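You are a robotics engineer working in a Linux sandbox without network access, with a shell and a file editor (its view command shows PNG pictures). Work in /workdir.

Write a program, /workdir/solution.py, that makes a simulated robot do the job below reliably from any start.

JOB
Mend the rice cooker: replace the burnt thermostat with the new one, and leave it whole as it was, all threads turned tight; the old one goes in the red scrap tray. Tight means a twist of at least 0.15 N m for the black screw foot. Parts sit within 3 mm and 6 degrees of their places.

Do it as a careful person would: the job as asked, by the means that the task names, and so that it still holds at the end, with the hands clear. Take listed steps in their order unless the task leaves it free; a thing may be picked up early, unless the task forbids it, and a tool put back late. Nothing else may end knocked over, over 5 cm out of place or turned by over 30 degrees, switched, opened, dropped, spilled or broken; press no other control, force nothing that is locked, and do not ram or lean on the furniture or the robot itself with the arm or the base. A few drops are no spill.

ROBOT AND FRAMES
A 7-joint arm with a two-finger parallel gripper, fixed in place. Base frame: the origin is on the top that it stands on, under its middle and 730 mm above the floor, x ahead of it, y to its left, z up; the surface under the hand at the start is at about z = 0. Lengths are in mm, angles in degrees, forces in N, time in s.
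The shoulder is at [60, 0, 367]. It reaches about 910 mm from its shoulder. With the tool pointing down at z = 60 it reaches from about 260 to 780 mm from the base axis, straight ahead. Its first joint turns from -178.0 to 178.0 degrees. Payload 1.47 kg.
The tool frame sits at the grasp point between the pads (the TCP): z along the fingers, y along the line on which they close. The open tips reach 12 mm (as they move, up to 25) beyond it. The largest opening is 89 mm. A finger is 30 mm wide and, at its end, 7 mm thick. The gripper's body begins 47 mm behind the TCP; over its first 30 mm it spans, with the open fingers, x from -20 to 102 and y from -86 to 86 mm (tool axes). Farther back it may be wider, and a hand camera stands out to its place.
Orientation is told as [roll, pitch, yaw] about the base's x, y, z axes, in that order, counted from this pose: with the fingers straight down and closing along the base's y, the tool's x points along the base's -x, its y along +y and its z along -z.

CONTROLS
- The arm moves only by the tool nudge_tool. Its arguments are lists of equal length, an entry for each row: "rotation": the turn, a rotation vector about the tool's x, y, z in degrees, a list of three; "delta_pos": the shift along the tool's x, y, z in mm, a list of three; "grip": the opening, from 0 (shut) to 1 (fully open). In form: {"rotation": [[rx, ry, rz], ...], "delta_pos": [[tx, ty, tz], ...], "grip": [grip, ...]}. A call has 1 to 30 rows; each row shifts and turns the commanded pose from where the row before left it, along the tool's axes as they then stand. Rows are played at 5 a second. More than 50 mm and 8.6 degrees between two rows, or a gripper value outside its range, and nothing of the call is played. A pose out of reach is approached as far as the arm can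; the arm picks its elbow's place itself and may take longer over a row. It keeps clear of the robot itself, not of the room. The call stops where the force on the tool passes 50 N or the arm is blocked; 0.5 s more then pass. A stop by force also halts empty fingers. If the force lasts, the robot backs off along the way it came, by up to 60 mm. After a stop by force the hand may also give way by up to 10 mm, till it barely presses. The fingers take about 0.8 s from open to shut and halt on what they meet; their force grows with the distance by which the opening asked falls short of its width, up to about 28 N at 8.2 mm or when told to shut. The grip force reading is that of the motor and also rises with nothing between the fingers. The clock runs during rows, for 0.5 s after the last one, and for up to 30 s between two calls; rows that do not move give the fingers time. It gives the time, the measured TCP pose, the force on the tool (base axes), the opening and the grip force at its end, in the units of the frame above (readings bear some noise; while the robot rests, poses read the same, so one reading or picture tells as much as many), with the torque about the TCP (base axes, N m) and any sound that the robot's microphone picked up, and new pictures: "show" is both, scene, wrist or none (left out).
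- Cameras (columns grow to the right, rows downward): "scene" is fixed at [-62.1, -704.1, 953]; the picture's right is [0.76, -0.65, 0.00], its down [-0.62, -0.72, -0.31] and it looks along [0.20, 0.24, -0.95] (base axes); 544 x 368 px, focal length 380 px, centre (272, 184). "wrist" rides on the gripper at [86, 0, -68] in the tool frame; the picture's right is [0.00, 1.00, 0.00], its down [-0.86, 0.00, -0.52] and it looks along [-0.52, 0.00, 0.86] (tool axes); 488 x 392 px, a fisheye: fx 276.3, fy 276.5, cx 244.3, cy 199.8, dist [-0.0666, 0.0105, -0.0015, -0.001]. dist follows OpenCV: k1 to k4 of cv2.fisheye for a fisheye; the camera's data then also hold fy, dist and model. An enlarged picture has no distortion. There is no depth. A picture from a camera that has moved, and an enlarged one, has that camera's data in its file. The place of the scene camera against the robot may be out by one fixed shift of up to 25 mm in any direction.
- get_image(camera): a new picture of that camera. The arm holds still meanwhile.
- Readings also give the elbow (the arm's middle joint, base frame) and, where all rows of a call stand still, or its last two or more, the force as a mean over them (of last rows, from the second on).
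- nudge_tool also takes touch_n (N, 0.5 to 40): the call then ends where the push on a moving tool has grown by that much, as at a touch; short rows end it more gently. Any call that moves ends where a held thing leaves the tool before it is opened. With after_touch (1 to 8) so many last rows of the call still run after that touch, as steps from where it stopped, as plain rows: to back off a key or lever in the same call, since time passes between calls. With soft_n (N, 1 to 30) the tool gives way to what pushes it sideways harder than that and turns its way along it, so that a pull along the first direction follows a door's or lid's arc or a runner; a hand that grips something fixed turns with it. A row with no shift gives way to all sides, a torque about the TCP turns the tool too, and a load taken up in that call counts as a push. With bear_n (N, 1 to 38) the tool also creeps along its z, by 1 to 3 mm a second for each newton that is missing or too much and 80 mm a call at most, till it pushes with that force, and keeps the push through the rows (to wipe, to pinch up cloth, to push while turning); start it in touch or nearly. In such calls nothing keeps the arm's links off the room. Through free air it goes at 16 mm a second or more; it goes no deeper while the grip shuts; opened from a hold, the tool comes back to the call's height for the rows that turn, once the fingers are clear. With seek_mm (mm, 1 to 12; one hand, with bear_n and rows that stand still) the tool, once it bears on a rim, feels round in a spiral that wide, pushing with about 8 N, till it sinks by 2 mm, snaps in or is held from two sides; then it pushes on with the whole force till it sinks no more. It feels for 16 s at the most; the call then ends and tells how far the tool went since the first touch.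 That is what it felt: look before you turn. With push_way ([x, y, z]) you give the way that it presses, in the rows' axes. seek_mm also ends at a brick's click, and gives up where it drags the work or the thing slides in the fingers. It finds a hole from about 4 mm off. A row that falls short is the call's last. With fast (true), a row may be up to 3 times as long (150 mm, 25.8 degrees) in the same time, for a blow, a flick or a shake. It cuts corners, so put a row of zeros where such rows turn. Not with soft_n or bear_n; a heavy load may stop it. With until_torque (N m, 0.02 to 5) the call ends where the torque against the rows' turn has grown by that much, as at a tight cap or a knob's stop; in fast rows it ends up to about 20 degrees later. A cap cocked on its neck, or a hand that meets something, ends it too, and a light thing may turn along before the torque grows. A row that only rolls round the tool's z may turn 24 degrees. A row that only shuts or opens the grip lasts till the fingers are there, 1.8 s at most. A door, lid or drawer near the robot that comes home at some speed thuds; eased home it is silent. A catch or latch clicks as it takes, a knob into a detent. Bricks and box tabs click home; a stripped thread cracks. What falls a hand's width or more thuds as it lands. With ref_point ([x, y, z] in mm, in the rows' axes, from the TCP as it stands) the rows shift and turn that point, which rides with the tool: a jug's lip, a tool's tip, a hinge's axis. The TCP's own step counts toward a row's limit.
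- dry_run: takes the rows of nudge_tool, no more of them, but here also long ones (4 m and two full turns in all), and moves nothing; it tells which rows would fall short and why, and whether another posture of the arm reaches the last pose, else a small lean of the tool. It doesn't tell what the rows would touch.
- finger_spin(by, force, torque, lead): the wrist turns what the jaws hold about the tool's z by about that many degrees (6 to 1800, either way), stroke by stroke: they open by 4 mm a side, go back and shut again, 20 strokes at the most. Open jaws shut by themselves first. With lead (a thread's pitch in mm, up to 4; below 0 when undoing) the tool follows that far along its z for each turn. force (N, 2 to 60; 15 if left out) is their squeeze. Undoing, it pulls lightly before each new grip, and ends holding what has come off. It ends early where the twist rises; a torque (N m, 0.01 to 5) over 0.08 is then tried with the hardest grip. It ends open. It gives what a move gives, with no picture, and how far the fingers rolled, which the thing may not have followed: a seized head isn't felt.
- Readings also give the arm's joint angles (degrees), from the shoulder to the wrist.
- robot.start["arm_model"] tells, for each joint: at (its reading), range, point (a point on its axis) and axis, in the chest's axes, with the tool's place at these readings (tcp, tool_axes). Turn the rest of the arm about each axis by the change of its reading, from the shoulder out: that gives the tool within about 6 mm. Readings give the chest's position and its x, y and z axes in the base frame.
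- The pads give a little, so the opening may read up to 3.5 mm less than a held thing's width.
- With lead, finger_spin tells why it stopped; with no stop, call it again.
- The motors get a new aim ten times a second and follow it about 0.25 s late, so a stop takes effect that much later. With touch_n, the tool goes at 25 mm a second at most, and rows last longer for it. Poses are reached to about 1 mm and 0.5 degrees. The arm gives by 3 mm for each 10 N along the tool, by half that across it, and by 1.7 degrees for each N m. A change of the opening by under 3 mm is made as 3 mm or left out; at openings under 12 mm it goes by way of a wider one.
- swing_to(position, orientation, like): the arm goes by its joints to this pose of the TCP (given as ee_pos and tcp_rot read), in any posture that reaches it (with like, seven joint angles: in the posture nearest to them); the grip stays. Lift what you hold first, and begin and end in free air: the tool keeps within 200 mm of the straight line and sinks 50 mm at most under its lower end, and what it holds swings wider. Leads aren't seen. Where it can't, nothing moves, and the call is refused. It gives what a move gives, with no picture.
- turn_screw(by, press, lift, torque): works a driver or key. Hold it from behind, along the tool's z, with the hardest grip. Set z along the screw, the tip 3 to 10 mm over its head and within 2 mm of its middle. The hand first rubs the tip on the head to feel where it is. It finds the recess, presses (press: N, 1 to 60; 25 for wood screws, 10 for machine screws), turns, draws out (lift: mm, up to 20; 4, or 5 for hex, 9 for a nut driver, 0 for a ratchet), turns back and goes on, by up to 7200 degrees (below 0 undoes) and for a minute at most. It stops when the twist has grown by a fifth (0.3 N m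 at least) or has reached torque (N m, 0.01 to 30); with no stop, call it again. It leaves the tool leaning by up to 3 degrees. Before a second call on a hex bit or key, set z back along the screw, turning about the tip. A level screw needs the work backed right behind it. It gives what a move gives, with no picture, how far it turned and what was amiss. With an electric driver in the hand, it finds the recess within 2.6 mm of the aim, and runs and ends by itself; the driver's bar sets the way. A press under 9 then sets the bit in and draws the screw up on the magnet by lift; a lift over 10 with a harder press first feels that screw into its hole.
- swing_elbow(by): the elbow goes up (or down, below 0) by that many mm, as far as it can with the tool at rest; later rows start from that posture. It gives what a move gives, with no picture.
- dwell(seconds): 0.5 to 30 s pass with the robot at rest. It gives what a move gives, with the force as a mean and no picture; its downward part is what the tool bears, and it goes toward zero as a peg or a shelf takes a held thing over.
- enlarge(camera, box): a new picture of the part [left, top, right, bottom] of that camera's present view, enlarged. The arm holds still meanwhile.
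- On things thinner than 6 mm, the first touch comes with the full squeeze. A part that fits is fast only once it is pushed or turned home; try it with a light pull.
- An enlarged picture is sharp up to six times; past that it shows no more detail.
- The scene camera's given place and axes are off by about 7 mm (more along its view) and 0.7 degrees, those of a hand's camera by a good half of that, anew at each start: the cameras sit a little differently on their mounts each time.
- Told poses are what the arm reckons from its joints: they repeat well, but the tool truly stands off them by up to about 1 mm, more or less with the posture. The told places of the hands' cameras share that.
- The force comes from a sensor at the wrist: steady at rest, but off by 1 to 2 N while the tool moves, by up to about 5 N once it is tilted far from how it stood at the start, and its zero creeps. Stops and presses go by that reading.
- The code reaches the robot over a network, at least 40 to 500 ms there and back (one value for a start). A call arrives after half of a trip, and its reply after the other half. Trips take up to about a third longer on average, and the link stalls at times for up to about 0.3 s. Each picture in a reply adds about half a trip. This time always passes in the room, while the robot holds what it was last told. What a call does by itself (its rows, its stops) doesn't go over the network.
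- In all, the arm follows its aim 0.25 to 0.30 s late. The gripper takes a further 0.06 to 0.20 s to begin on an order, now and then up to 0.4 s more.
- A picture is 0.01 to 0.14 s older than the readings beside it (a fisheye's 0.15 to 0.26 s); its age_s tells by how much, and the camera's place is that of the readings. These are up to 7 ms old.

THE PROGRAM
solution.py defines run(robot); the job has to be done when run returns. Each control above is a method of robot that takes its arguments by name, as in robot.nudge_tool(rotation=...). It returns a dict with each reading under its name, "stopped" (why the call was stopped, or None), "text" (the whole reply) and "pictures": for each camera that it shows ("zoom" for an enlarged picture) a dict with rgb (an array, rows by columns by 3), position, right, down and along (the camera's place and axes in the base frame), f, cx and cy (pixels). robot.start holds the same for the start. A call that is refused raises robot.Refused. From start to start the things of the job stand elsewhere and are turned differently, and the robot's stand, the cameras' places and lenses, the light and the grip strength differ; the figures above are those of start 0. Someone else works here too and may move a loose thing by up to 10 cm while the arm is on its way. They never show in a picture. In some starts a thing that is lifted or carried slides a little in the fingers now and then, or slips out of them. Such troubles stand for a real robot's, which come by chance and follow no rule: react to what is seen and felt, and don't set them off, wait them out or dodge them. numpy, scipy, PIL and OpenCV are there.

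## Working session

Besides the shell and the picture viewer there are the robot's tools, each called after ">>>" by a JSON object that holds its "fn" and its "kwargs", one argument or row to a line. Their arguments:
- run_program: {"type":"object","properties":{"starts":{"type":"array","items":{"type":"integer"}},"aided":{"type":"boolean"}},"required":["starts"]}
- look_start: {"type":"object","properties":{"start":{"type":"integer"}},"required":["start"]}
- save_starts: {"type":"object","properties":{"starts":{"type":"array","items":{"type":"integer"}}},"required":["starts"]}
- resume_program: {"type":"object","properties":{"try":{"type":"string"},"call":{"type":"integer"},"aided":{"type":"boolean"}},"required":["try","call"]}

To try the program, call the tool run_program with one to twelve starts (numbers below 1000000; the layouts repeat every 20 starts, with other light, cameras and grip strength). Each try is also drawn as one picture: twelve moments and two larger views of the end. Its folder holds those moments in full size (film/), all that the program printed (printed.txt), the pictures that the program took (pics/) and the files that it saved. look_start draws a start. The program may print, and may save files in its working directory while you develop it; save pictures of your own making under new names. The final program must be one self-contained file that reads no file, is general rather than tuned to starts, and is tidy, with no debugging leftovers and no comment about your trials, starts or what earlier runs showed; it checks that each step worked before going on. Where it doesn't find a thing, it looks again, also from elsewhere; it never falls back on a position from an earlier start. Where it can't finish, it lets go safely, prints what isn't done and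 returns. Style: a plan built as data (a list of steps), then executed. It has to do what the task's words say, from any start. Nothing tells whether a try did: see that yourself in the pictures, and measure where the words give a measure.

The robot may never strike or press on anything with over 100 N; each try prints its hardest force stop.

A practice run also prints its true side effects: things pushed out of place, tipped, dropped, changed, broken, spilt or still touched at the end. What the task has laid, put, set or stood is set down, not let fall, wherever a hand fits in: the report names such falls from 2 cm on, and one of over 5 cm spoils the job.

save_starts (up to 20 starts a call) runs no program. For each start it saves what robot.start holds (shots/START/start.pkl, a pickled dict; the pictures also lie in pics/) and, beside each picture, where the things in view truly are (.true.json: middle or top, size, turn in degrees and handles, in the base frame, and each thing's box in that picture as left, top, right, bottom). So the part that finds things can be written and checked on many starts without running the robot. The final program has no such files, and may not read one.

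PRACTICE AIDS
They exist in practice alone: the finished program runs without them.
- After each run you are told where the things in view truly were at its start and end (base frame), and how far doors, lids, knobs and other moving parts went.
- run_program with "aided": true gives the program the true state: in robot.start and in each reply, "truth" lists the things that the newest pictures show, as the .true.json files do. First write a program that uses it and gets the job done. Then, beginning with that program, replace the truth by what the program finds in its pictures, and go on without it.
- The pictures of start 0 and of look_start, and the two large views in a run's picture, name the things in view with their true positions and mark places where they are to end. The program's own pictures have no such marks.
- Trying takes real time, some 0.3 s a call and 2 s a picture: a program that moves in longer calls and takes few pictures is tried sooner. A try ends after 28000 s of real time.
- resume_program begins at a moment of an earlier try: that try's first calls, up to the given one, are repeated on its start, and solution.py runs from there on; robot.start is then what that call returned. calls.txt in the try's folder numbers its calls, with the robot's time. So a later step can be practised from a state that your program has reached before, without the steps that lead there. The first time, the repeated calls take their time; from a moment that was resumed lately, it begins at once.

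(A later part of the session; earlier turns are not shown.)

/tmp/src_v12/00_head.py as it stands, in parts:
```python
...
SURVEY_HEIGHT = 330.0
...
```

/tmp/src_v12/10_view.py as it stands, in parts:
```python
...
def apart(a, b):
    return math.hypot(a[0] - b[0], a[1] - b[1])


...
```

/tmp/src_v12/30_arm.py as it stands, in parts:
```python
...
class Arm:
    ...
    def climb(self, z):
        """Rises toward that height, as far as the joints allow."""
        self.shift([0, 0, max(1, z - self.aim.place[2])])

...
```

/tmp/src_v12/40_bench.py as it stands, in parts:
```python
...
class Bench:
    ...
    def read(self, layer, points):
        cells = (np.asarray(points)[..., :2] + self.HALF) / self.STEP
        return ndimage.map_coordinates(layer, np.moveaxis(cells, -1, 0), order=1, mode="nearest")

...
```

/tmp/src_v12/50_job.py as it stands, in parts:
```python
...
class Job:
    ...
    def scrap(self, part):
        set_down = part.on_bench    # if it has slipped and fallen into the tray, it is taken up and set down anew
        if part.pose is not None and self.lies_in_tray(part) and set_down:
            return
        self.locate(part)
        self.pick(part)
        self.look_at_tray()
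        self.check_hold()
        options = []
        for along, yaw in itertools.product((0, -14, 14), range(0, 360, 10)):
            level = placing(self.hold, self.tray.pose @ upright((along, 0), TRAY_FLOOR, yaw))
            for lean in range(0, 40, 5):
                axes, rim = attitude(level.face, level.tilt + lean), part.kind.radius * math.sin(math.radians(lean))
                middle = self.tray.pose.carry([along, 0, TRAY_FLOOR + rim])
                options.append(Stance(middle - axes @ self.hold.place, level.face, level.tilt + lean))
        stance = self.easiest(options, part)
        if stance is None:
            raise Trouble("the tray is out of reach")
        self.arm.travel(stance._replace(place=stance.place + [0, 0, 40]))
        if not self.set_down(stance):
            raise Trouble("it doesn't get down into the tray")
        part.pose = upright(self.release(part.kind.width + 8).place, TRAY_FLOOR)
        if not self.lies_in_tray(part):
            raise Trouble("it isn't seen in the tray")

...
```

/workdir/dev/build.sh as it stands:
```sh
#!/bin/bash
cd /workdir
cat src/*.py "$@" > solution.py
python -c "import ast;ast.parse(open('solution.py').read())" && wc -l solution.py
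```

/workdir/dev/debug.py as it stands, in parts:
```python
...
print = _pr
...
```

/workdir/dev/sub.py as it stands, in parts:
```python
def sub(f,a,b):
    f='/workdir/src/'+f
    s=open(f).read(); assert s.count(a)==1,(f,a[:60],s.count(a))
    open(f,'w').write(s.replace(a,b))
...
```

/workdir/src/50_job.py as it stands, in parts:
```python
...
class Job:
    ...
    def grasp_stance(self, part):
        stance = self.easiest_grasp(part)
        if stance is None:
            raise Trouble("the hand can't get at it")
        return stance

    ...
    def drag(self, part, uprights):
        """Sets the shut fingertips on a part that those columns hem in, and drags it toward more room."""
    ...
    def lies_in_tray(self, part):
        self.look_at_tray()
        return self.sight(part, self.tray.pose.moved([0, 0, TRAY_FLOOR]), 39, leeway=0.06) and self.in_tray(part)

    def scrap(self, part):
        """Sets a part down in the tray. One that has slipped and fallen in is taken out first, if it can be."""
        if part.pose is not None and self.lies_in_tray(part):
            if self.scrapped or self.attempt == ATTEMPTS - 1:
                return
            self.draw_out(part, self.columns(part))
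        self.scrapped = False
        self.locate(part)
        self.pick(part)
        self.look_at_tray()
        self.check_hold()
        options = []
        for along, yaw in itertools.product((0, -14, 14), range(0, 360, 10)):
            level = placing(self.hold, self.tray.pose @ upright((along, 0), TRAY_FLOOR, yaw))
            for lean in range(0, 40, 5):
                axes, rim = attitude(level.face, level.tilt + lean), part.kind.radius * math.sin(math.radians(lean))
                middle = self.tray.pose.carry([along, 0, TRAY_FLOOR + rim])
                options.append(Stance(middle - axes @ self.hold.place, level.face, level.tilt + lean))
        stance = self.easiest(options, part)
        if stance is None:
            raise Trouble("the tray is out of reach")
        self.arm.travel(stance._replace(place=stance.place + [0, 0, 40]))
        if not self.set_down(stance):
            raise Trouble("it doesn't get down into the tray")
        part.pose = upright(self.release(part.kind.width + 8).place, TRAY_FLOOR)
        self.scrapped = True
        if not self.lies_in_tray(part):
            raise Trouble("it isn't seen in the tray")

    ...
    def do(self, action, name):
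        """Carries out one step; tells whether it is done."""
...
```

>>> {"fn": "run_program", "kwargs": {
  "starts": [348,350,353,356,357,359],
  "aided": true
}}

```text
start 348: the program ran to its end; ended at 1819 s after 828 calls; force stops 1, the hardest at 63 N; side effects: cooker burnt was dropped, not set down; picture: runs/062_start348/film.png
truly, at the start (base frame, mm): new thermostat middle [282.0, -475.0, 14.0], turned 19.0 degrees; cream base shell middle [217.0, -280.0, 107.0], turned -90.0 degrees; metal bridge middle [217.0, -280.0, 103.0], turned -90.0 degrees; black screw foot middle [277.0, -280.0, 121.0], turned -90.0 degrees; black screw foot middle [187.0, -332.0, 121.0], turned -90.0 degrees; black screw foot middle [187.0, -228.0, 121.0], turned -90.0 degrees; scrap tray top [91.0, -484.0, 4.0], turned -93.0 degrees; rice cooker leaflet middle [475.0, -342.0, 133.0], turned -103.0 degrees; large yellow transformer middle [363.0, -2.0, 27.0], turned 90.0 degrees; black round capacitor middle [309.0, -2.0, 22.0], turned -90.0 degrees; green round capacitor middle [201.0, -2.0, 25.0], turned 90.0 degrees
truly, at the end (base frame, mm): new thermostat middle [282.0, -475.0, 14.0], turned 19.0 degrees; coil spring middle [187.0, -471.0, 6.0], turned -170.0 degrees; cream base shell middle [-4.0, -310.0, 19.0], turned -140.0 degrees; metal bridge middle [217.0, -550.0, 5.0], turned -111.0 degrees; black screw foot middle [-71.0, -460.0, 10.0], turned -15.0 degrees; black screw foot middle [-14.0, -540.0, 10.0], turned -35.0 degrees; black screw foot middle [117.0, -602.0, 10.0], turned 88.0 degrees; burnt thermostat middle [91.0, -486.0, 18.0], turned 76.0 degrees; scrap tray top [92.0, -486.0, 4.0], turned -94.0 degrees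; red scrap tray middle [92.0, -486.0, 13.0], turned -94.0 degrees; rice cooker leaflet middle [475.0, -342.0, 133.0], turned -103.0 degrees
scrap burnt thermostat: LET GO at [-12.  -1. 186.]
ROUND 0 True True 1
scrap burnt thermostat: LET GO at [-23.   3. 186.]
ROUND 1 True True 1
scrap burnt thermostat: LET GO at [-11. -19. 186.]
scrap burnt thermostat: it is nowhere to be seen
ROUND 2 True True 2
scrap burnt thermostat: the arm didn't get there (stopped in row 5: the force on the tool passed its limit at 63 N (the readings are from after the stop); the commanded pose is now the measured one)
ROUND 3 True True 1
cpu 775

start 350: the program ran to its end; ended at 727 s after 437 calls; force stops 0; side effects: cooker burnt was dropped, not set down; picture: runs/062_start350/film.png
truly, at the start (base frame, mm): new thermostat middle [683.0, 102.0, 14.0], turned 88.0 degrees; cream base shell middle [480.0, 217.0, 107.0], turned 0.0 degrees; black screw foot middle [480.0, 277.0, 121.0], turned 0.0 degrees; black screw foot middle [532.0, 187.0, 121.0], turned 0.0 degrees; black screw foot middle [428.0, 187.0, 121.0], turned 0.0 degrees; scrap tray top [677.0, 227.0, 4.0], turned 41.0 degrees; finned heat sink middle [134.0, 364.0, 28.0], turned 0.0 degrees; large yellow transformer middle [202.0, 363.0, 27.0], turned 180.0 degrees; yellow block capacitor middle [134.0, 309.0, 22.0], turned 90.0 degrees; large brown capacitor middle [134.0, 255.0, 32.0], turned 90.0 degrees; black round capacitor middle [202.0, 309.0, 22.0], turned 0.0 degrees; green round capacitor middle [202.0, 201.0, 25.0], turned 180.0 degrees; small teal transformer middle [134.0, 201.0, 22.0], turned 0.0 degrees; black round capacitor middle [134.0, 147.0, 22.0], turned 90.0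 degrees; short white header middle [202.0, 147.0, 18.0], turned 0.0 degrees; power board leaflet middle [-135.0, 504.0, 133.0], turned 0.0 degrees
truly, at the end (base frame, mm): new thermostat middle [683.0, 102.0, 14.0], turned 88.0 degrees; coil spring middle [620.0, 97.0, 6.0], turned -20.0 degrees; cream base shell middle [451.0, -3.0, 19.0], turned -30.0 degrees; metal bridge middle [609.0, 36.0, 5.0], turned -20.0 degrees; black screw foot middle [329.0, 87.0, 10.0], turned 135.0 degrees; black screw foot middle [689.0, -33.0, 10.0], turned 157.0 degrees; black screw foot middle [580.0, -64.0, 10.0], turned 8.0 degrees; burnt thermostat middle [675.0, 192.0, 18.0], turned 1.0 degrees; scrap tray top [684.0, 226.0, 4.0], turned 42.0 degrees; rice cooker leaflet middle [630.0, 428.0, 133.0], turned -3.0 degrees; red scrap tray middle [684.0, 226.0, 13.0], turned 42.0 degrees
scrap burnt thermostat: LET GO at [-27. -10. 186.]
scrap burnt thermostat: the fingers met something on the way down
scrap burnt thermostat: the fingers met something on the way down
scrap burnt thermostat: the fingers met something on the way down
scrap burnt thermostat: the fingers met something on the way down
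scrap burnt thermostat: the fingers met something on the way down
scrap burnt thermostat: the fingers met something on the way down
scrap burnt thermostat: the fingers met something on the way down
ROUND 0 True False 8
cpu 67

start 353: the program ran to its end; ended at 3367 s after 1495 calls; force stops 1, the hardest at 72 N; side effects: cooker burnt on the floor; cooker burnt was dropped, not set down; picture: runs/062_start353/film.png
truly, at the start (base frame, mm): new thermostat middle [601.0, 93.0, 14.0], turned 26.0 degrees; cream base shell middle [530.0, 267.0, 107.0], turned 0.0 degrees; black screw foot middle [530.0, 327.0, 121.0], turned 0.0 degrees; black screw foot middle [582.0, 237.0, 121.0], turned 0.0 degrees; black screw foot middle [478.0, 237.0, 121.0], turned 0.0 degrees; scrap tray top [718.0, 102.0, 4.0], turned 23.0 degrees; green round capacitor middle [252.0, 251.0, 25.0], turned 180.0 degrees; black round capacitor middle [252.0, 359.0, 22.0], turned 0.0 degrees; large yellow transformer middle [252.0, 413.0, 27.0], turned 180.0 degrees; short white header middle [252.0, 197.0, 18.0], turned 0.0 degrees; large brown capacitor middle [184.0, 305.0, 32.0], turned 90.0 degrees; yellow block capacitor middle [184.0, 359.0, 22.0], turned 90.0 degrees; small teal transformer middle [184.0, 251.0, 22.0], turned 0.0 degrees; finned heat sink middle [184.0, 414.0, 28.0], turned 0.0 degrees; black round capacitor middle [184.0, 197.0, 22.0], turned 90.0 degrees; rice cooker leaflet middle [712.0, 534.0, 133.0], turned -5.0 degrees
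truly, at the end (base frame, mm): new thermostat middle [601.0, 93.0, 14.0], turned 26.0 degrees; coil spring middle [690.0, 187.0, 6.0], turned -40.0 degrees; cream base shell middle [471.0, 46.0, 19.0], turned -30.0 degrees; metal bridge middle [630.0, -14.0, 5.0], turned -1.0 degrees; black screw foot middle [331.0, 86.0, 10.0], turned 58.0 degrees; black screw foot middle [340.0, -14.0, 10.0], turned 34.0 degrees; black screw foot middle [370.0, 147.0, 10.0], turned 89.0 degrees; burnt thermostat middle [744.0, -196.0, -716.0], turned 75.0 degrees; scrap tray top [716.0, 111.0, 4.0], turned 23.0 degrees; red scrap tray middle [716.0, 111.0, 13.0], turned 23.0 degrees
scrap burnt thermostat: LET GO at [  6. -20. 186.]
ROUND 0 True True 1
scrap burnt thermostat: the arm didn't get there (stopped in row 6: the force on the tool passed its limit at 72 N (the readings are from after the stop); the commanded pose is now the measured one)
ROUND 1 True True 1
scrap burnt thermostat: LET GO at [ 25.  14. 186.]
scrap burnt thermostat: it is nowhere to be seen
scrap burnt thermostat: it is nowhere to be seen
scrap burnt thermostat: it is nowhere to be seen
scrap burnt thermostat: it is nowhere to be seen
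scrap burnt thermostat: it is nowhere to be seen
scrap burnt thermostat: it is nowhere to be seen
scrap burnt thermostat: it is nowhere to be seen
scrap burnt thermostat: it is nowhere to be seen
ROUND 2 False False 8
cpu 2650

start 356: the program ran to its end; ended at 1259 s after 616 calls; force stops 1, the hardest at 65 N; side effects: cooker burnt was dropped, not set down; picture: runs/062_start356/film.png
truly, at the start (base frame, mm): new thermostat middle [113.0, -548.0, 14.0], turned 82.0 degrees; cream base shell middle [217.0, -280.0, 107.0], turned -90.0 degrees; metal bridge middle [217.0, -280.0, 103.0], turned -90.0 degrees; black screw foot middle [277.0, -280.0, 121.0], turned -90.0 degrees; black screw foot middle [187.0, -332.0, 121.0], turned -90.0 degrees; black screw foot middle [187.0, -228.0, 121.0], turned -90.0 degrees; scrap tray top [232.0, -457.0, 4.0], turned -176.0 degrees; rice cooker leaflet middle [524.0, -413.0, 133.0], turned -89.0 degrees; red scrap tray middle [232.0, -457.0, 13.0], turned -176.0 degrees
truly, at the end (base frame, mm): new thermostat middle [113.0, -548.0, 14.0], turned 82.0 degrees; coil spring middle [26.0, -450.0, 6.0], turned -130.0 degrees; cream base shell middle [-3.0, -309.0, 19.0], turned -140.0 degrees; metal bridge middle [99.0, -451.0, 5.0], turned -90.0 degrees; black screw foot middle [202.0, -615.0, 10.0], turned -20.0 degrees; black screw foot middle [327.0, -541.0, 10.0], turned 24.0 degrees; black screw foot middle [337.0, -431.0, 10.0], turned -43.0 degrees; burnt thermostat middle [226.0, -456.0, 18.0], turned -15.0 degrees; scrap tray top [226.0, -456.0, 4.0], turned -174.0 degrees; red scrap tray middle [226.0, -456.0, 13.0], turned -174.0 degrees; rice cooker leaflet middle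 [524.0, -413.0, 133.0], turned -89.0 degrees
scrap burnt thermostat: LET GO at [ 20.   5. 186.]
scrap burnt thermostat: the fingers met something on the way down
ROUND 0 True True 2
scrap burnt thermostat: LET GO at [ 18.  20. 186.]
ROUND 1 True True 1
scrap burnt thermostat: the arm didn't get there (stopped in row 6: the force on the tool passed its limit at 65 N (the readings are from after the stop); the commanded pose is now the measured one)
  setting it down: every spot that looked free was taken
ROUND 2 True True 1
scrap burnt thermostat: LET GO at [  3. -16.  70.]
ROUND 3 True True 1
cpu 164

start 357: the program ran to its end; ended at 2520 s after 1305 calls; force stops 0; side effects: cooker burnt was dropped, not set down; picture: runs/062_start357/film.png
truly, at the start (base frame, mm): new thermostat middle [62.0, -666.0, 14.0], turned 174.0 degrees; cream base shell middle [267.0, -380.0, 107.0], turned -90.0 degrees; black screw foot middle [327.0, -380.0, 121.0], turned -90.0 degrees; black screw foot middle [237.0, -432.0, 121.0], turned -90.0 degrees; black screw foot middle [237.0, -328.0, 121.0], turned -90.0 degrees; scrap tray top [355.0, -536.0, 4.0], turned 36.0 degrees
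truly, at the end (base frame, mm): new thermostat middle [62.0, -666.0, 14.0], turned 174.0 degrees; coil spring middle [387.0, -231.0, 6.0], turned 10.0 degrees; cream base shell middle [48.0, -410.0, 19.0], turned -130.0 degrees; metal bridge middle [177.0, -559.0, 5.0], turned -120.0 degrees; black screw foot middle [96.0, -271.0, 10.0], turned 110.0 degrees; black screw foot middle [265.0, -611.0, 10.0], turned 64.0 degrees; black screw foot middle [67.0, -561.0, 10.0], turned 29.0 degrees; burnt thermostat middle [-68.0, -843.0, 20.0], turned 42.0 degrees; scrap tray top [356.0, -539.0, 4.0], turned 38.0 degrees; rice cooker leaflet middle [566.0, -479.0, 133.0], turned -86.0 degrees; red scrap tray middle [356.0, -539.0, 13.0], turned 38.0 degrees
scrap burnt thermostat: LET GO at [-18. -11. 186.]
scrap burnt thermostat: it is nowhere to be seen
scrap burnt thermostat: it is nowhere to be seen
scrap burnt thermostat: it is nowhere to be seen
scrap burnt thermostat: it is nowhere to be seen
scrap burnt thermostat: it is nowhere to be seen
scrap burnt thermostat: it is nowhere to be seen
scrap burnt thermostat: it is nowhere to be seen
scrap burnt thermostat: it is nowhere to be seen
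ROUND 0 False False 8
cpu 2425

start 359: the program ran to its end; ended at 2949 s after 1450 calls; force stops 1, the hardest at 61 N; side effects: cooker burnt on the floor; picture: runs/062_start359/film.png
truly, at the start (base frame, mm): new thermostat middle [657.0, -505.0, 14.0], turned -131.0 degrees; cream base shell middle [493.0, -186.0, 107.0], turned -45.0 degrees; black screw foot middle [535.0, -143.0, 121.0], turned -45.0 degrees; black screw foot middle [508.0, -244.0, 121.0], turned -45.0 degrees; black screw foot middle [435.0, -170.0, 121.0], turned -45.0 degrees; scrap tray top [509.0, -380.0, 4.0], turned 127.0 degrees; green round capacitor middle [285.0, -1.0, 25.0], turned 135.0 degrees; short white header middle [247.0, -39.0, 18.0], turned -45.0 degrees; black round capacitor middle [361.0, 76.0, 22.0], turned -45.0 degrees
truly, at the end (base frame, mm): new thermostat middle [657.0, -505.0, 14.0], turned -131.0 degrees; coil spring middle [492.0, 14.0, 6.0], turned 51.0 degrees; cream base shell middle [313.0, -317.0, 19.0], turned -89.0 degrees; metal bridge middle [562.0, 4.0, 5.0], turned 61.0 degrees; black screw foot middle [293.0, -167.0, 10.0], turned 96.0 degrees; black screw foot middle [603.0, -346.0, 10.0], turned 106.0 degrees; black screw foot middle [414.0, -427.0, 10.0], turned 89.0 degrees; burnt thermostat middle [-348.0, -518.0, -716.0], turned -175.0 degrees; scrap tray top [511.0, -377.0, 4.0], turned 128.0 degrees; short white header middle [247.0, -39.0, 18.0], turned -45.0 degrees; green round capacitor middle [285.0, -1.0, 25.0], turned 135.0 degrees; black round capacitor middle [199.0, 9.0, 22.0], turned 45.0 degrees; small teal transformer middle [237.0, 47.0, 22.0], turned -45.0 degrees
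scrap burnt thermostat: it slipped out of the fingers
scrap burnt thermostat: the arm didn't get there (stopped in row 8: the force on the tool passed its limit at 61 N (the readings are from after the stop); the commanded pose is now the measured one)
  setting it down: every spot that looked free was taken
ROUND 0 True True 2
scrap burnt thermostat: LET GO at [-26.   1. 186.]
ROUND 1 True True 1
scrap burnt thermostat: it slipped out of the fingers
scrap burnt thermostat: it is nowhere to be seen
scrap burnt thermostat: it is nowhere to be seen
scrap burnt thermostat: it is nowhere to be seen
scrap burnt thermostat: it is nowhere to be seen
scrap burnt thermostat: it is nowhere to be seen
scrap burnt thermostat: it is nowhere to be seen
scrap burnt thermostat: it is nowhere to be seen
scrap burnt thermostat: it is nowhere to be seen
ROUND 2 False False 8
cpu 2450
```

```bash
cd /workdir; for s in 348 353 356 359; do echo "== $s"; grep -B4 "passed its limit at $" runs/062_start$s/log.txt | cut -c1-170 | tail -5;  grep -m1 -B4 "passed its limit" runs/062_start$s/log.txt | cut -c1-170; done; echo; n=$(grep -n "LET GO" runs/062_start350/log.txt | cut -d: -f1); tail -n +$n runs/062_start350/log.txt | grep -E "SEE sight|CRAMPED|!!|stopped in" | cut -c1-170 | head -24; dev/build.sh dev/debug.py
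```

```text
== 348
  SPOT new-inv [337.1 -130.1]
   #771 nudge n4 t1706 p[88.0 -484.7 185.3] r[0.1 0.0 -14.0] F[-0.2 0.2 -0.5] Tz0.0 w39.6 g27.7 j3 -17 j7 103   
   #772 nudge n11 t1710 p[335.0 -131.8 185.7] r[0.3 0.0 19.9] F[-0.1 0.1 -0.3] Tz0.0 w39.6 g27.7 j3 15 j7 129   
   #773 nudge n5 t1712 p[334.6 -132.0 69.4] r[-0.1 0.0 19.9] F[0.2 0.1 -1.0] Tz0.01 w39.6 g27.9 j3 10 j7 145   
   #774 nudge n13 t1713 p[288.6 -196.2 69.3] r[0.4 -0.6 23.8] F[2.8 3.8 -0.4] Tz0.09 w39.6 g27.9 j3 11 j7 122  stopped in row 5: the force on the tool passed its limit at
== 353
  SPOT new-inv [389.9 416.4]
   #490 nudge n4 t983 p[715.7 107.2 183.5] r[-0.1 0.4 -86.8] F[0.9 -0.5 0.1] Tz0.02 w39.6 g27.9 j3 26 j7 -73   
   #491 nudge n12 t986 p[390.6 417.0 185.2] r[0.0 0.1 -99.8] F[1.3 -0.5 -0.5] Tz0.02 w39.6 g28.0 j3 34 j7 -15   
   #492 nudge n5 t988 p[390.0 417.8 70.1] r[-0.1 0.1 -99.7] F[1.3 -0.1 -0.7] Tz0.0 w39.6 g27.8 j3 27 j7 -8   
   #493 nudge n14 t990 p[454.6 356.2 72.1] r[-0.4 0.8 -95.2] F[-0.3 0.8 0.1] Tz0.03 w39.6 g27.7 j3 27 j7 -23  stopped in row 6: the force on the tool passed its limit at 
== 356
  SPOT burnt [367.0 -140.3]
   #462 nudge n4 t947 p[223.8 -443.8 184.3] r[0.0 -0.5 82.5] F[-0.1 -0.1 -2.0] Tz0.0 w39.6 g27.7 j3 10 j7 30   
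   #463 nudge n13 t950 p[366.8 -139.9 185.2] r[-0.3 0.1 -179.7] F[-0.1 0.3 -2.2] Tz0.0 w39.6 g27.6 j3 32 j7 -33   
   #464 nudge n5 t952 p[366.9 -139.8 71.2] r[-0.3 0.0 -179.8] F[0.1 -0.0 -2.4] Tz-0.01 w39.6 g28.1 j3 21 j7 -7   
   #465 nudge n11 t954 p[317.7 -282.3 71.9] r[-0.6 1.2 -178.9] F[2.6 2.0 -1.5] Tz-0.1 w39.6 g27.9 j3 20 j7 -35  stopped in row 6: the force on the tool passed its limit a
== 359
   #334 nudge n2 t570 p[495.8 -155.9 183.4] r[-0.1 -0.2 -147.0] F[0.2 -0.3 -0.3] Tz0.0 w39.6 g27.7 j3 7 j7 -51   
   #335 nudge n7 t572 p[540.6 103.0 183.1] r[-0.1 0.0 -119.7] F[0.3 -0.4 -0.4] Tz-0.01 w39.6 g27.9 j3 20 j7 -42   
   #336 nudge n24 t577 p[540.5 103.3 68.2] r[-0.1 0.0 -119.7] F[0.4 -0.5 -0.2] Tz0.0 w39.6 g28.0 j3 14 j7 -36 {'touch_n': 3.0}  
   #337 nudge n3 t578 p[540.5 103.2 68.5] r[-0.1 0.0 -119.7] F[0.2 -0.4 -0.1] Tz0.0 w39.6 g27.8 j3 14 j7 -36   
   #338 nudge n14 t581 p[534.3 -95.0 68.3] r[-1.0 2.2 -116.3] F[1.0 2.3 -0.4] Tz-0.05 w39.6 g27.3 j3 16 j7 -67  stopped in row 8: the force on the tool passed its limit a

!! scrap burnt thermostat: LET GO at [-27. -10. 186.]
  SEE sight tray #328 share 0.95 red 0.63 ok [677.28 225.19 0.00] yaw 41.3 lean 0.0 TRUE [677.0, 225.0, 4.0] z0 0 yaw 42.0 tilt None
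  SEE sight burnt #329 share 0.70 red 0.42 ok [667.06 191.73 4.00] yaw 70.7 lean 0.0 TRUE [667.0, 191.0, 18.0] z0 4.0 yaw 1.0 tilt 0
  CRAMPED [665.1 194.0 38.0] face 131 tilt 0 width 39.8 clear -0.5
   #336 nudge n5 t526 p[665.4 194.1 48.6] r[0.0 0.0 -49.2] F[1.1 0.2 2.1] Tz0.01 w45.6 g0.0 j3 20 j7 -100 {'touch_n': 3.0} stopped in row 4: the force on the tool changed
   #337 nudge n8 t528 p[665.2 194.2 48.5] r[0.0 0.0 -49.2] F[0.5 0.2 2.5] Tz0.01 w45.6 g0.2 j3 20 j7 -100 {'touch_n': 3.0} stopped in row 3: the force on the tool changed
!! scrap burnt thermostat: the fingers met something on the way down
  SEE sight tray #343 share 0.89 red 0.90 ok [678.69 226.23 0.00] yaw 41.3 lean 0.0 TRUE [678.0, 225.0, 4.0] z0 0 yaw 42.0 tilt None
  SEE sight burnt #344 share 0.69 red 0.38 ok [668.75 192.54 4.00] yaw 37.2 lean 0.0 TRUE [668.0, 191.0, 18.0] z0 4.0 yaw 1.0 tilt 0
  CRAMPED [671.1 194.4 38.0] face 37 tilt 0 width 39.8 clear -1.2
   #352 nudge n5 t558 p[671.1 194.4 48.7] r[-0.2 -0.4 -142.5] F[0.4 0.6 2.1] Tz0.01 w45.6 g0.0 j3 6 j7 -16 {'touch_n': 3.0} stopped in row 4: the force on the tool change
   #353 nudge n8 t559 p[671.4 194.3 48.7] r[-0.3 -0.4 -142.5] F[0.7 0.6 1.8] Tz0.01 w45.6 g0.6 j3 6 j7 -16 {'touch_n': 3.0} stopped in row 3: the force on the tool change
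!! scrap burnt thermostat: the fingers met something on the way down
  SEE sight tray #359 share 0.78 red 0.68 ok [678.49 225.07 0.00] yaw 41.3 lean 0.0 TRUE [679.0, 225.0, 4.0] z0 0 yaw 42.0 tilt None
  SEE sight burnt #360 share 0.80 red 0.40 ok [669.16 191.92 4.00] yaw 0.7 lean 0.0 TRUE [669.0, 191.0, 18.0] z0 4.0 yaw 1.0 tilt 0
  CRAMPED [671.3 186.3 38.0] face 111 tilt 0 width 39.8 clear -2.0
   #368 nudge n5 t586 p[671.3 187.1 48.8] r[-0.1 0.0 -69.3] F[0.7 0.4 2.3] Tz0.01 w45.6 g0.0 j3 17 j7 -82 {'touch_n': 3.0} stopped in row 4: the force on the tool changed
   #369 nudge n8 t588 p[671.7 187.3 48.8] r[-0.1 0.0 -69.3] F[0.7 0.7 2.4] Tz0.02 w45.6 g0.1 j3 17 j7 -82 {'touch_n': 3.0} stopped in row 3: the force on the tool changed
!! scrap burnt thermostat: the fingers met something on the way down
  SEE sight tray #375 share 0.83 red 0.86 ok [680.14 226.48 0.00] yaw 41.3 lean 0.0 TRUE [679.0, 225.0, 4.0] z0 0 yaw 42.0 tilt None
  SEE sight burnt #376 share 0.70 red 0.40 ok [670.12 192.79 4.00] yaw 41.5 lean 0.0 TRUE [670.0, 192.0, 18.0] z0 4.0 yaw 1.0 tilt 0
  CRAMPED [672.2 190.5 38.0] face 131 tilt 15 width 39.8 clear 0.6
   #383 nudge n5 t617 p[671.3 191.6 51.9] r[0.2 15.0 -48.4] F[0.3 0.9 2.3] Tz0.04 w45.6 g0.4 j3 27 j7 -113 {'touch_n': 3.0} stopped in row 3: the force on the tool change
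   #384 nudge n10 t618 p[672.1 190.8 51.9] r[0.2 15.0 -48.4] F[0.6 0.7 2.4] Tz0.05 w45.6 g0.3 j3 27 j7 -113 {'touch_n': 3.0} stopped in row 3: the force on the tool chang
2083 solution.py
```

>>> {"fn": "run_program", "kwargs": {
  "starts": [248],
  "aided": true
}}

```text
start 248: the program ran to its end; ended at 984 s after 635 calls; force stops 0; side effects: none; picture: runs/063_start248/film.png
truly, at the start (base frame, mm): new thermostat middle [282.0, -475.0, 14.0], turned 19.0 degrees; cream base shell middle [217.0, -280.0, 107.0], turned -90.0 degrees; black screw foot middle [277.0, -280.0, 121.0], turned -90.0 degrees; black screw foot middle [187.0, -332.0, 121.0], turned -90.0 degrees; black screw foot middle [187.0, -228.0, 121.0], turned -90.0 degrees; scrap tray top [91.0, -484.0, 4.0], turned -93.0 degrees; red scrap tray middle [91.0, -484.0, 13.0], turned -93.0 degrees; rice cooker leaflet middle [475.0, -342.0, 133.0], turned -103.0 degrees
truly, at the end (base frame, mm): cream base shell middle [217.0, -280.0, 107.0], turned -90.0 degrees; black screw foot middle [277.0, -280.0, 122.0], turned 159.0 degrees; black screw foot middle [187.0, -332.0, 122.0], turned 97.0 degrees; black screw foot middle [187.0, -228.0, 122.0], turned 128.0 degrees; burnt thermostat middle [92.0, -485.0, 18.0], turned 178.0 degrees; scrap tray top [91.0, -484.0, 4.0], turned -93.0 degrees; red scrap tray middle [91.0, -484.0, 13.0], turned -93.0 degrees; rice cooker leaflet middle [475.0, -342.0, 133.0], turned -103.0 degrees
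The rice cooker is mended.
cpu 30
```

```bash
cd /workdir && cat > /tmp/e.py <<'EOF'
exec(open('/workdir/dev/sub.py').read())
sub('50_job.py','''        if stance is None:
            self.drag(part, uprights)
''','''        failures = sum(apart(old.place, part.pose.place) < part.sort.radius for old in self.tried)
        if stance is None or (failures > 1 and self.attempt % 2):
            self.drag(part, uprights)
''')
EOF
python /tmp/e.py; cat > /tmp/b.py <<'EOF'
def body(job, robot):
    print(job.do("scrap", "burnt thermostat"), job.scrapped)
    job.arm.climb(SURVEY_HEIGHT)
EOF
python dev/resume.py 063_start248 -1 /tmp/b.py | tail -2; tail -2 runs/061_start248/calls.txt
```

```text
2098 solution.py
[(0, 27, 'foot 1'), (1, 91, 'foot 2'), (2, 167, 'foot 3'), (3, 232, 'shell'), (4, 251, 'bridge'), (5, 272, 'spring'), (6, 290, 'burnt thermostat'), (7, 316, 'new thermostat'), (8, 342, 'spring'), (9, 370, 'bridge'), (10, 399, 'shell'), (11, 424, 'foot 1'), (12, 494, 'foot 2'), (13, 563, 'foot 3'), (14, 631, 'burnt thermostat')]
659 1044.2 s enlarge
660 1046.9 s nudge_tool
```

>>> {"fn": "resume_program", "kwargs": {
  "try": "061_start248",
  "call": 659,
  "aided": true
}}

```text
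start 248: the program ran to its end; ended at 1118 s after 47 calls; force stops 0; side effects: cooker burnt was dropped, not set down; picture: runs/064_start248/film.png
truly, at the start (base frame, mm): new thermostat middle [282.0, -475.0, 14.0], turned 19.0 degrees; cream base shell middle [217.0, -280.0, 107.0], turned -90.0 degrees; black screw foot middle [277.0, -280.0, 121.0], turned -90.0 degrees; black screw foot middle [187.0, -332.0, 121.0], turned -90.0 degrees; black screw foot middle [187.0, -228.0, 121.0], turned -90.0 degrees; scrap tray top [91.0, -484.0, 4.0], turned -93.0 degrees; red scrap tray middle [91.0, -484.0, 13.0], turned -93.0 degrees; rice cooker leaflet middle [475.0, -342.0, 133.0], turned -103.0 degrees
truly, at the end (base frame, mm): cream base shell middle [217.0, -280.0, 107.0], turned -90.0 degrees; metal bridge middle [217.0, -280.0, 103.0], turned -90.0 degrees; black screw foot middle [277.0, -280.0, 122.0], turned -135.0 degrees; black screw foot middle [187.0, -332.0, 122.0], turned 87.0 degrees; black screw foot middle [187.0, -228.0, 122.0], turned -95.0 degrees; burnt thermostat middle [93.0, -487.0, 18.0], turned 98.0 degrees; scrap tray top [92.0, -486.0, 4.0], turned -94.0 degrees; red scrap tray middle [92.0, -486.0, 13.0], turned -94.0 degrees
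True True
```

```bash
cd /workdir && cp /tmp/src_v12/* src/ && cat > /tmp/e.py <<'EOF'
exec(open('/workdir/dev/sub.py').read())
sub('50_job.py','''        set_down = part.on_bench    # if it has slipped and fallen into the tray, it is taken up and set down anew
        if part.pose is not None and self.lies_in_tray(part) and set_down:
''','''        if part.pose is not None and self.lies_in_tray(part):
''')
s=open('/workdir/src/20_fit.py').read().replace('trial','moved'); open('/workdir/src/20_fit.py','w').write(s)
EOF
python /tmp/e.py; dev/build.sh; diff /tmp/solution_v12.py solution.py; awk 'length>120' solution.py; cp solution.py /tmp/solution_v13.py; rm -rf /tmp/src_v13; cp -r src /tmp/src_v13
```

```text
1918 solution.py
380,381c380,381
<         trial = apply(x)
<         return np.concatenate([((view.project(trial.carry(points)) - found) * normal).sum(1) / view.slack(trial.place)
---
>         moved = apply(x)
>         return np.concatenate([((view.project(moved.carry(points)) - found) * normal).sum(1) / view.slack(moved.place)
1770,1771c1770
<         set_down = part.on_bench    # if it has slipped and fallen into the tray, it is taken up and set down anew
<         if part.pose is not None and self.lies_in_tray(part) and set_down:
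---
>         if part.pose is not None and self.lies_in_tray(part):
```

>>> {"fn": "run_program", "kwargs": {
  "starts": [259,260,261,262,263,264,265,266,267,268,269,270]
}}

```text
start 259: the program ran to its end; ended at 1084 s after 706 calls; force stops 0; side effects: none; picture: runs/065_start259/film.png
truly, at the start (base frame, mm): new thermostat middle [657.0, -505.0, 14.0], turned -131.0 degrees; cream base shell middle [493.0, -186.0, 107.0], turned -45.0 degrees; black screw foot middle [535.0, -143.0, 121.0], turned -45.0 degrees; black screw foot middle [508.0, -244.0, 121.0], turned -45.0 degrees; black screw foot middle [435.0, -170.0, 121.0], turned -45.0 degrees; scrap tray top [509.0, -380.0, 4.0], turned 127.0 degrees; short white header middle [247.0, -39.0, 18.0], turned -45.0 degrees; green round capacitor middle [285.0, -1.0, 25.0], turned 135.0 degrees; red scrap tray middle [509.0, -380.0, 13.0], turned 127.0 degrees
truly, at the end (base frame, mm): cream base shell middle [494.0, -186.0, 107.0], turned -45.0 degrees; black screw foot middle [535.0, -143.0, 122.0], turned 179.0 degrees; black screw foot middle [508.0, -244.0, 122.0], turned 34.0 degrees; black screw foot middle [435.0, -170.0, 122.0], turned 169.0 degrees; burnt thermostat middle [510.0, -379.0, 18.0], turned -143.0 degrees; scrap tray top [509.0, -381.0, 4.0], turned 127.0 degrees; red scrap tray middle [509.0, -381.0, 13.0], turned 127.0 degrees
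screw_on foot 3: the fingers didn't close on it
The rice cooker is mended.

start 260: the program ran to its end; ended at 1085 s after 655 calls; force stops 0; side effects: none; picture: runs/065_start260/film.png
truly, at the start (base frame, mm): new thermostat middle [178.0, -780.0, 14.0], turned -49.0 degrees; cream base shell middle [217.0, -380.0, 107.0], turned -90.0 degrees; black screw foot middle [277.0, -380.0, 121.0], turned -90.0 degrees; black screw foot middle [187.0, -432.0, 121.0], turned -90.0 degrees; black screw foot middle [187.0, -328.0, 121.0], turned -90.0 degrees; scrap tray top [276.0, -610.0, 4.0], turned 0.0 degrees
truly, at the end (base frame, mm): cream base shell middle [217.0, -381.0, 107.0], turned -90.0 degrees; black screw foot middle [277.0, -380.0, 122.0], turned -35.0 degrees; black screw foot middle [187.0, -432.0, 122.0], turned -124.0 degrees; black screw foot middle [187.0, -328.0, 122.0], turned -141.0 degrees; burnt thermostat middle [275.0, -609.0, 18.0], turned -90.0 degrees; scrap tray top [276.0, -611.0, 4.0], turned 0.0 degrees; rice cooker leaflet middle [501.0, -554.0, 133.0], turned -95.0 degrees; red scrap tray middle [276.0, -611.0, 13.0], turned 0.0 degrees
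The rice cooker is mended.

start 261: the program ran to its end; ended at 1310 s after 652 calls; force stops 0; side effects: none; picture: runs/065_start261/film.png
truly, at the start (base frame, mm): new thermostat middle [719.0, 57.0, 14.0], turned -44.0 degrees; cream base shell middle [480.0, 217.0, 107.0], turned 0.0 degrees; black screw foot middle [480.0, 277.0, 121.0], turned 0.0 degrees; black screw foot middle [532.0, 187.0, 121.0], turned 0.0 degrees; black screw foot middle [428.0, 187.0, 121.0], turned 0.0 degrees; scrap tray top [824.0, 143.0, 4.0], turned 174.0 degrees; short white header middle [202.0, 147.0, 18.0], turned 0.0 degrees
truly, at the end (base frame, mm): cream base shell middle [481.0, 218.0, 107.0], turned 0.0 degrees; black screw foot middle [480.0, 277.0, 122.0], turned -15.0 degrees; black screw foot middle [532.0, 187.0, 121.0], turned -3.0 degrees; black screw foot middle [428.0, 187.0, 122.0], turned -89.0 degrees; burnt thermostat middle [801.0, 145.0, 18.0], turned -5.0 degrees; scrap tray top [824.0, 143.0, 4.0], turned 174.0 degrees; red scrap tray middle [824.0, 143.0, 13.0], turned 174.0 degrees
The rice cooker is mended.

start 262: the program ran to its end; ended at 1007 s after 624 calls; force stops 0; side effects: none; picture: runs/065_start262/film.png
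truly, at the start (base frame, mm): new thermostat middle [411.0, -354.0, 14.0], turned -77.0 degrees; cream base shell middle [267.0, -230.0, 107.0], turned -90.0 degrees; black screw foot middle [327.0, -230.0, 121.0], turned -90.0 degrees; black screw foot middle [237.0, -282.0, 121.0], turned -90.0 degrees; black screw foot middle [237.0, -178.0, 121.0], turned -90.0 degrees; scrap tray top [231.0, -591.0, 4.0], turned -8.0 degrees; red scrap tray middle [231.0, -591.0, 13.0], turned -8.0 degrees; rice cooker leaflet middle [573.0, -369.0, 133.0], turned -92.0 degrees
truly, at the end (base frame, mm): cream base shell middle [267.0, -230.0, 107.0], turned -90.0 degrees; black screw foot middle [327.0, -230.0, 122.0], turned 24.0 degrees; black screw foot middle [237.0, -282.0, 122.0], turned 88.0 degrees; black screw foot middle [237.0, -178.0, 122.0], turned -155.0 degrees; burnt thermostat middle [232.0, -590.0, 18.0], turned -98.0 degrees; scrap tray top [231.0, -591.0, 4.0], turned -8.0 degrees; red scrap tray middle [231.0, -591.0, 13.0], turned -8.0 degrees; rice cooker leaflet middle [573.0, -369.0, 133.0], turned -92.0 degrees
The rice cooker is mended.

start 263: the program ran to its end; ended at 995 s after 641 calls; force stops 0; side effects: none; picture: runs/065_start263/film.png
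truly, at the start (base frame, mm): new thermostat middle [579.0, -288.0, 14.0], turned 42.0 degrees; cream base shell middle [493.0, -115.0, 107.0], turned -45.0 degrees; black screw foot middle [535.0, -73.0, 121.0], turned -45.0 degrees; black screw foot middle [508.0, -173.0, 121.0], turned -45.0 degrees; black screw foot middle [435.0, -100.0, 121.0], turned -45.0 degrees; scrap tray top [710.0, -263.0, 4.0], turned 173.0 degrees; large yellow transformer middle [400.0, 185.0, 27.0], turned 135.0 degrees; finned heat sink middle [352.0, 234.0, 28.0], turned -45.0 degrees; black round capacitor middle [361.0, 146.0, 22.0], turned -45.0 degrees; yellow block capacitor middle [313.0, 194.0, 22.0], turned 45.0 degrees; large brown capacitor middle [275.0, 156.0, 32.0], turned 45.0 degrees; green round capacitor middle [285.0, 70.0, 25.0], turned 135.0 degrees; small teal transformer middle [237.0, 118.0, 22.0], turned -45.0 degrees; short white header middle [247.0, 32.0, 18.0], turned -45.0 degrees; black round capacitor middle [199.0, 80.0, 22.0], turned 45.0 degrees
truly, at the end (base frame, mm): cream base shell middle [493.0, -116.0, 107.0], turned -45.0 degrees; black screw foot middle [535.0, -73.0, 122.0], turned 0.0 degrees; black screw foot middle [508.0, -173.0, 122.0], turned -44.0 degrees; black screw foot middle [435.0, -100.0, 122.0], turned -152.0 degrees; burnt thermostat middle [710.0, -262.0, 18.0], turned -97.0 degrees; scrap tray top [710.0, -263.0, 4.0], turned 173.0 degrees; red scrap tray middle [710.0, -263.0, 13.0], turned 173.0 degrees; rice cooker leaflet middle [776.0, -30.0, 133.0], turned -50.0 degrees
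The rice cooker is mended.

start 264: the program ran to its end; ended at 1573 s after 823 calls; force stops 0; side effects: none; picture: runs/065_start264/film.png
truly, at the start (base frame, mm): new thermostat middle [134.0, -578.0, 14.0], turned -134.0 degrees; cream base shell middle [267.0, -330.0, 107.0], turned -90.0 degrees; metal bridge middle [267.0, -330.0, 103.0], turned -90.0 degrees; black screw foot middle [327.0, -330.0, 121.0], turned -90.0 degrees; black screw foot middle [237.0, -382.0, 121.0], turned -90.0 degrees; black screw foot middle [237.0, -278.0, 121.0], turned -90.0 degrees; scrap tray top [280.0, -543.0, 4.0], turned -19.0 degrees; large yellow transformer middle [413.0, -52.0, 27.0], turned 90.0 degrees; black round capacitor middle [359.0, -52.0, 22.0], turned -90.0 degrees; finned heat sink middle [415.0, 16.0, 28.0], turned -90.0 degrees; yellow block capacitor middle [359.0, 16.0, 22.0], turned 0.0 degrees; green round capacitor middle [251.0, -52.0, 25.0], turned 90.0 degrees; large brown capacitor middle [305.0, 16.0, 32.0], turned 0.0 degrees; rice cooker leaflet middle [547.0, -513.0, 133.0], turned -98.0 degrees; small teal transformer middle [251.0, 16.0, 22.0], turned -90.0 degrees; short white header middle [197.0, -52.0, 18.0], turned -90.0 degrees
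truly, at the end (base frame, mm): cream base shell middle [266.0, -329.0, 107.0], turned -90.0 degrees; black screw foot middle [327.0, -330.0, 122.0], turned 72.0 degrees; black screw foot middle [237.0, -382.0, 122.0], turned 149.0 degrees; black screw foot middle [237.0, -278.0, 122.0], turned -127.0 degrees; burnt thermostat middle [280.0, -543.0, 18.0], turned -109.0 degrees; scrap tray top [280.0, -543.0, 4.0], turned -19.0 degrees; rice cooker leaflet middle [547.0, -513.0, 133.0], turned -98.0 degrees; red scrap tray middle [280.0, -543.0, 13.0], turned -19.0 degrees
put_in new thermostat: it slipped out of the fingers
put_in new thermostat: it slipped out of the fingers
put_in shell: it slipped out of the fingers
The rice cooker is mended.

start 265: the program ran to its end; ended at 1114 s after 643 calls; force stops 0; side effects: none; picture: runs/065_start265/film.png
truly, at the start (base frame, mm): new thermostat middle [191.0, -554.0, 14.0], turned 142.0 degrees; cream base shell middle [217.0, -280.0, 107.0], turned -90.0 degrees; metal bridge middle [217.0, -280.0, 103.0], turned -90.0 degrees; black screw foot middle [277.0, -280.0, 121.0], turned -90.0 degrees; black screw foot middle [187.0, -332.0, 121.0], turned -90.0 degrees; black screw foot middle [187.0, -228.0, 121.0], turned -90.0 degrees; burnt thermostat middle [217.0, -280.0, 78.0], turned -90.0 degrees; scrap tray top [80.0, -435.0, 4.0], turned 58.0 degrees; large yellow transformer middle [363.0, -2.0, 27.0], turned 90.0 degrees; black round capacitor middle [309.0, -2.0, 22.0], turned -90.0 degrees; finned heat sink middle [365.0, 66.0, 28.0], turned -90.0 degrees; yellow block capacitor middle [309.0, 66.0, 22.0], turned 0.0 degrees; large brown capacitor middle [255.0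, 66.0, 32.0], turned 0.0 degrees; green round capacitor middle [201.0, -2.0, 25.0], turned 90.0 degrees; small teal transformer middle [201.0, 66.0, 22.0], turned -90.0 degrees; rice cooker leaflet middle [452.0, -485.0, 133.0], turned -92.0 degrees
truly, at the end (base frame, mm): cream base shell middle [217.0, -281.0, 107.0], turned -90.0 degrees; black screw foot middle [277.0, -280.0, 122.0], turned 154.0 degrees; black screw foot middle [187.0, -332.0, 122.0], turned 49.0 degrees; black screw foot middle [187.0, -228.0, 122.0], turned -169.0 degrees; burnt thermostat middle [80.0, -436.0, 18.0], turned -32.0 degrees; scrap tray top [80.0, -435.0, 4.0], turned 58.0 degrees; red scrap tray middle [80.0, -435.0, 13.0], turned 58.0 degrees; rice cooker leaflet middle [452.0, -485.0, 133.0], turned -92.0 degrees
The rice cooker is mended.

start 266: the program ran to its end; ended at 1156 s after 650 calls; force stops 0; side effects: none; picture: runs/065_start266/film.png
truly, at the start (base frame, mm): new thermostat middle [130.0, -515.0, 14.0], turned -5.0 degrees; cream base shell middle [267.0, -380.0, 107.0], turned -90.0 degrees; black screw foot middle [327.0, -380.0, 121.0], turned -90.0 degrees; black screw foot middle [237.0, -432.0, 121.0], turned -90.0 degrees; black screw foot middle [237.0, -328.0, 121.0], turned -90.0 degrees; scrap tray top [107.0, -722.0, 4.0], turned -5.0 degrees
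truly, at the end (base frame, mm): cream base shell middle [267.0, -381.0, 107.0], turned -90.0 degrees; black screw foot middle [327.0, -380.0, 122.0], turned -43.0 degrees; black screw foot middle [237.0, -432.0, 122.0], turned -151.0 degrees; black screw foot middle [237.0, -328.0, 122.0], turned 153.0 degrees; burnt thermostat middle [107.0, -722.0, 18.0], turned -95.0 degrees; scrap tray top [107.0, -722.0, 4.0], turned -5.0 degrees; red scrap tray middle [107.0, -722.0, 13.0], turned -5.0 degrees
The rice cooker is mended.

start 267: the program ran to its end; ended at 1019 s after 639 calls; force stops 0; side effects: none; picture: runs/065_start267/film.png
truly, at the start (base frame, mm): new thermostat middle [271.0, -550.0, 14.0], turned -48.0 degrees; cream base shell middle [217.0, -380.0, 107.0], turned -90.0 degrees; black screw foot middle [277.0, -380.0, 121.0], turned -90.0 degrees; black screw foot middle [187.0, -432.0, 121.0], turned -90.0 degrees; black screw foot middle [187.0, -328.0, 121.0], turned -90.0 degrees; scrap tray top [104.0, -657.0, 4.0], turned 13.0 degrees; red scrap tray middle [104.0, -657.0, 13.0], turned 13.0 degrees
truly, at the end (base frame, mm): cream base shell middle [217.0, -381.0, 107.0], turned -90.0 degrees; black screw foot middle [277.0, -380.0, 122.0], turned 72.0 degrees; black screw foot middle [187.0, -432.0, 122.0], turned -116.0 degrees; black screw foot middle [187.0, -328.0, 122.0], turned -134.0 degrees; burnt thermostat middle [105.0, -657.0, 18.0], turned -77.0 degrees; scrap tray top [104.0, -657.0, 4.0], turned 13.0 degrees; red scrap tray middle [104.0, -657.0, 13.0], turned 13.0 degrees; rice cooker leaflet middle [447.0, -578.0, 133.0], turned -92.0 degrees
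The rice cooker is mended.

start 268: the program ran to its end; ended at 1106 s after 632 calls; force stops 0; side effects: none; picture: runs/065_start268/film.png
truly, at the start (base frame, mm): new thermostat middle [282.0, -475.0, 14.0], turned 19.0 degrees; cream base shell middle [217.0, -280.0, 107.0], turned -90.0 degrees; black screw foot middle [277.0, -280.0, 121.0], turned -90.0 degrees; black screw foot middle [187.0, -332.0, 121.0], turned -90.0 degrees; black screw foot middle [187.0, -228.0, 121.0], turned -90.0 degrees; scrap tray top [91.0, -484.0, 4.0], turned -93.0 degrees; rice cooker leaflet middle [475.0, -342.0, 133.0], turned -103.0 degrees; red scrap tray middle [91.0, -484.0, 13.0], turned -93.0 degrees
truly, at the end (base frame, mm): cream base shell middle [217.0, -281.0, 107.0], turned -90.0 degrees; black screw foot middle [277.0, -280.0, 122.0], turned 166.0 degrees; black screw foot middle [187.0, -332.0, 122.0], turned 54.0 degrees; black screw foot middle [187.0, -228.0, 122.0], turned -56.0 degrees; burnt thermostat middle [91.0, -484.0, 18.0], turned 177.0 degrees; scrap tray top [91.0, -484.0, 4.0], turned -93.0 degrees; red scrap tray middle [91.0, -484.0, 13.0], turned -93.0 degrees; rice cooker leaflet middle [475.0, -342.0, 133.0], turned -103.0 degrees
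The rice cooker is mended.

start 269: the program ran to its end; ended at 1048 s after 619 calls; force stops 0; side effects: none; picture: runs/065_start269/film.png
truly, at the start (base frame, mm): new thermostat middle [112.0, -662.0, 14.0], turned 66.0 degrees; cream base shell middle [267.0, -330.0, 107.0], turned -90.0 degrees; black screw foot middle [327.0, -330.0, 121.0], turned -90.0 degrees; black screw foot middle [237.0, -382.0, 121.0], turned -90.0 degrees; black screw foot middle [237.0, -278.0, 121.0], turned -90.0 degrees; scrap tray top [166.0, -512.0, 4.0], turned -42.0 degrees; red scrap tray middle [166.0, -512.0, 13.0], turned -42.0 degrees
truly, at the end (base frame, mm): cream base shell middle [267.0, -330.0, 107.0], turned -90.0 degrees; black screw foot middle [237.0, -382.0, 122.0], turned 87.0 degrees; black screw foot middle [237.0, -278.0, 122.0], turned 147.0 degrees; burnt thermostat middle [167.0, -512.0, 18.0], turned -132.0 degrees; scrap tray top [166.0, -513.0, 4.0], turned -42.0 degrees; red scrap tray middle [166.0, -513.0, 13.0], turned -42.0 degrees; rice cooker leaflet middle [535.0, -459.0, 133.0], turned -86.0 degrees
The rice cooker is mended.

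start 270: the program ran to its end; ended at 1068 s after 641 calls; force stops 0; side effects: none; picture: runs/065_start270/film.png
truly, at the start (base frame, mm): new thermostat middle [683.0, 102.0, 14.0], turned 88.0 degrees; cream base shell middle [480.0, 217.0, 107.0], turned 0.0 degrees; black screw foot middle [480.0, 277.0, 121.0], turned 0.0 degrees; black screw foot middle [532.0, 187.0, 121.0], turned 0.0 degrees; black screw foot middle [428.0, 187.0, 121.0], turned 0.0 degrees; scrap tray top [677.0, 227.0, 4.0], turned 41.0 degrees; short white header middle [202.0, 147.0, 18.0], turned 0.0 degrees; green round capacitor middle [202.0, 201.0, 25.0], turned 180.0 degrees; red scrap tray middle [677.0, 227.0, 13.0], turned 41.0 degrees; black round capacitor middle [134.0, 147.0, 22.0], turned 90.0 degrees
truly, at the end (base frame, mm): cream base shell middle [480.0, 218.0, 107.0], turned 0.0 degrees; black screw foot middle [480.0, 277.0, 122.0], turned -65.0 degrees; black screw foot middle [532.0, 187.0, 122.0], turned -145.0 degrees; black screw foot middle [428.0, 187.0, 122.0], turned -166.0 degrees; burnt thermostat middle [677.0, 227.0, 18.0], turned -48.0 degrees; scrap tray top [677.0, 227.0, 4.0], turned 41.0 degrees; red scrap tray middle [677.0, 227.0, 13.0], turned 41.0 degrees; rice cooker leaflet middle [630.0, 428.0, 133.0], turned -3.0 degrees
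The rice cooker is mended.
```

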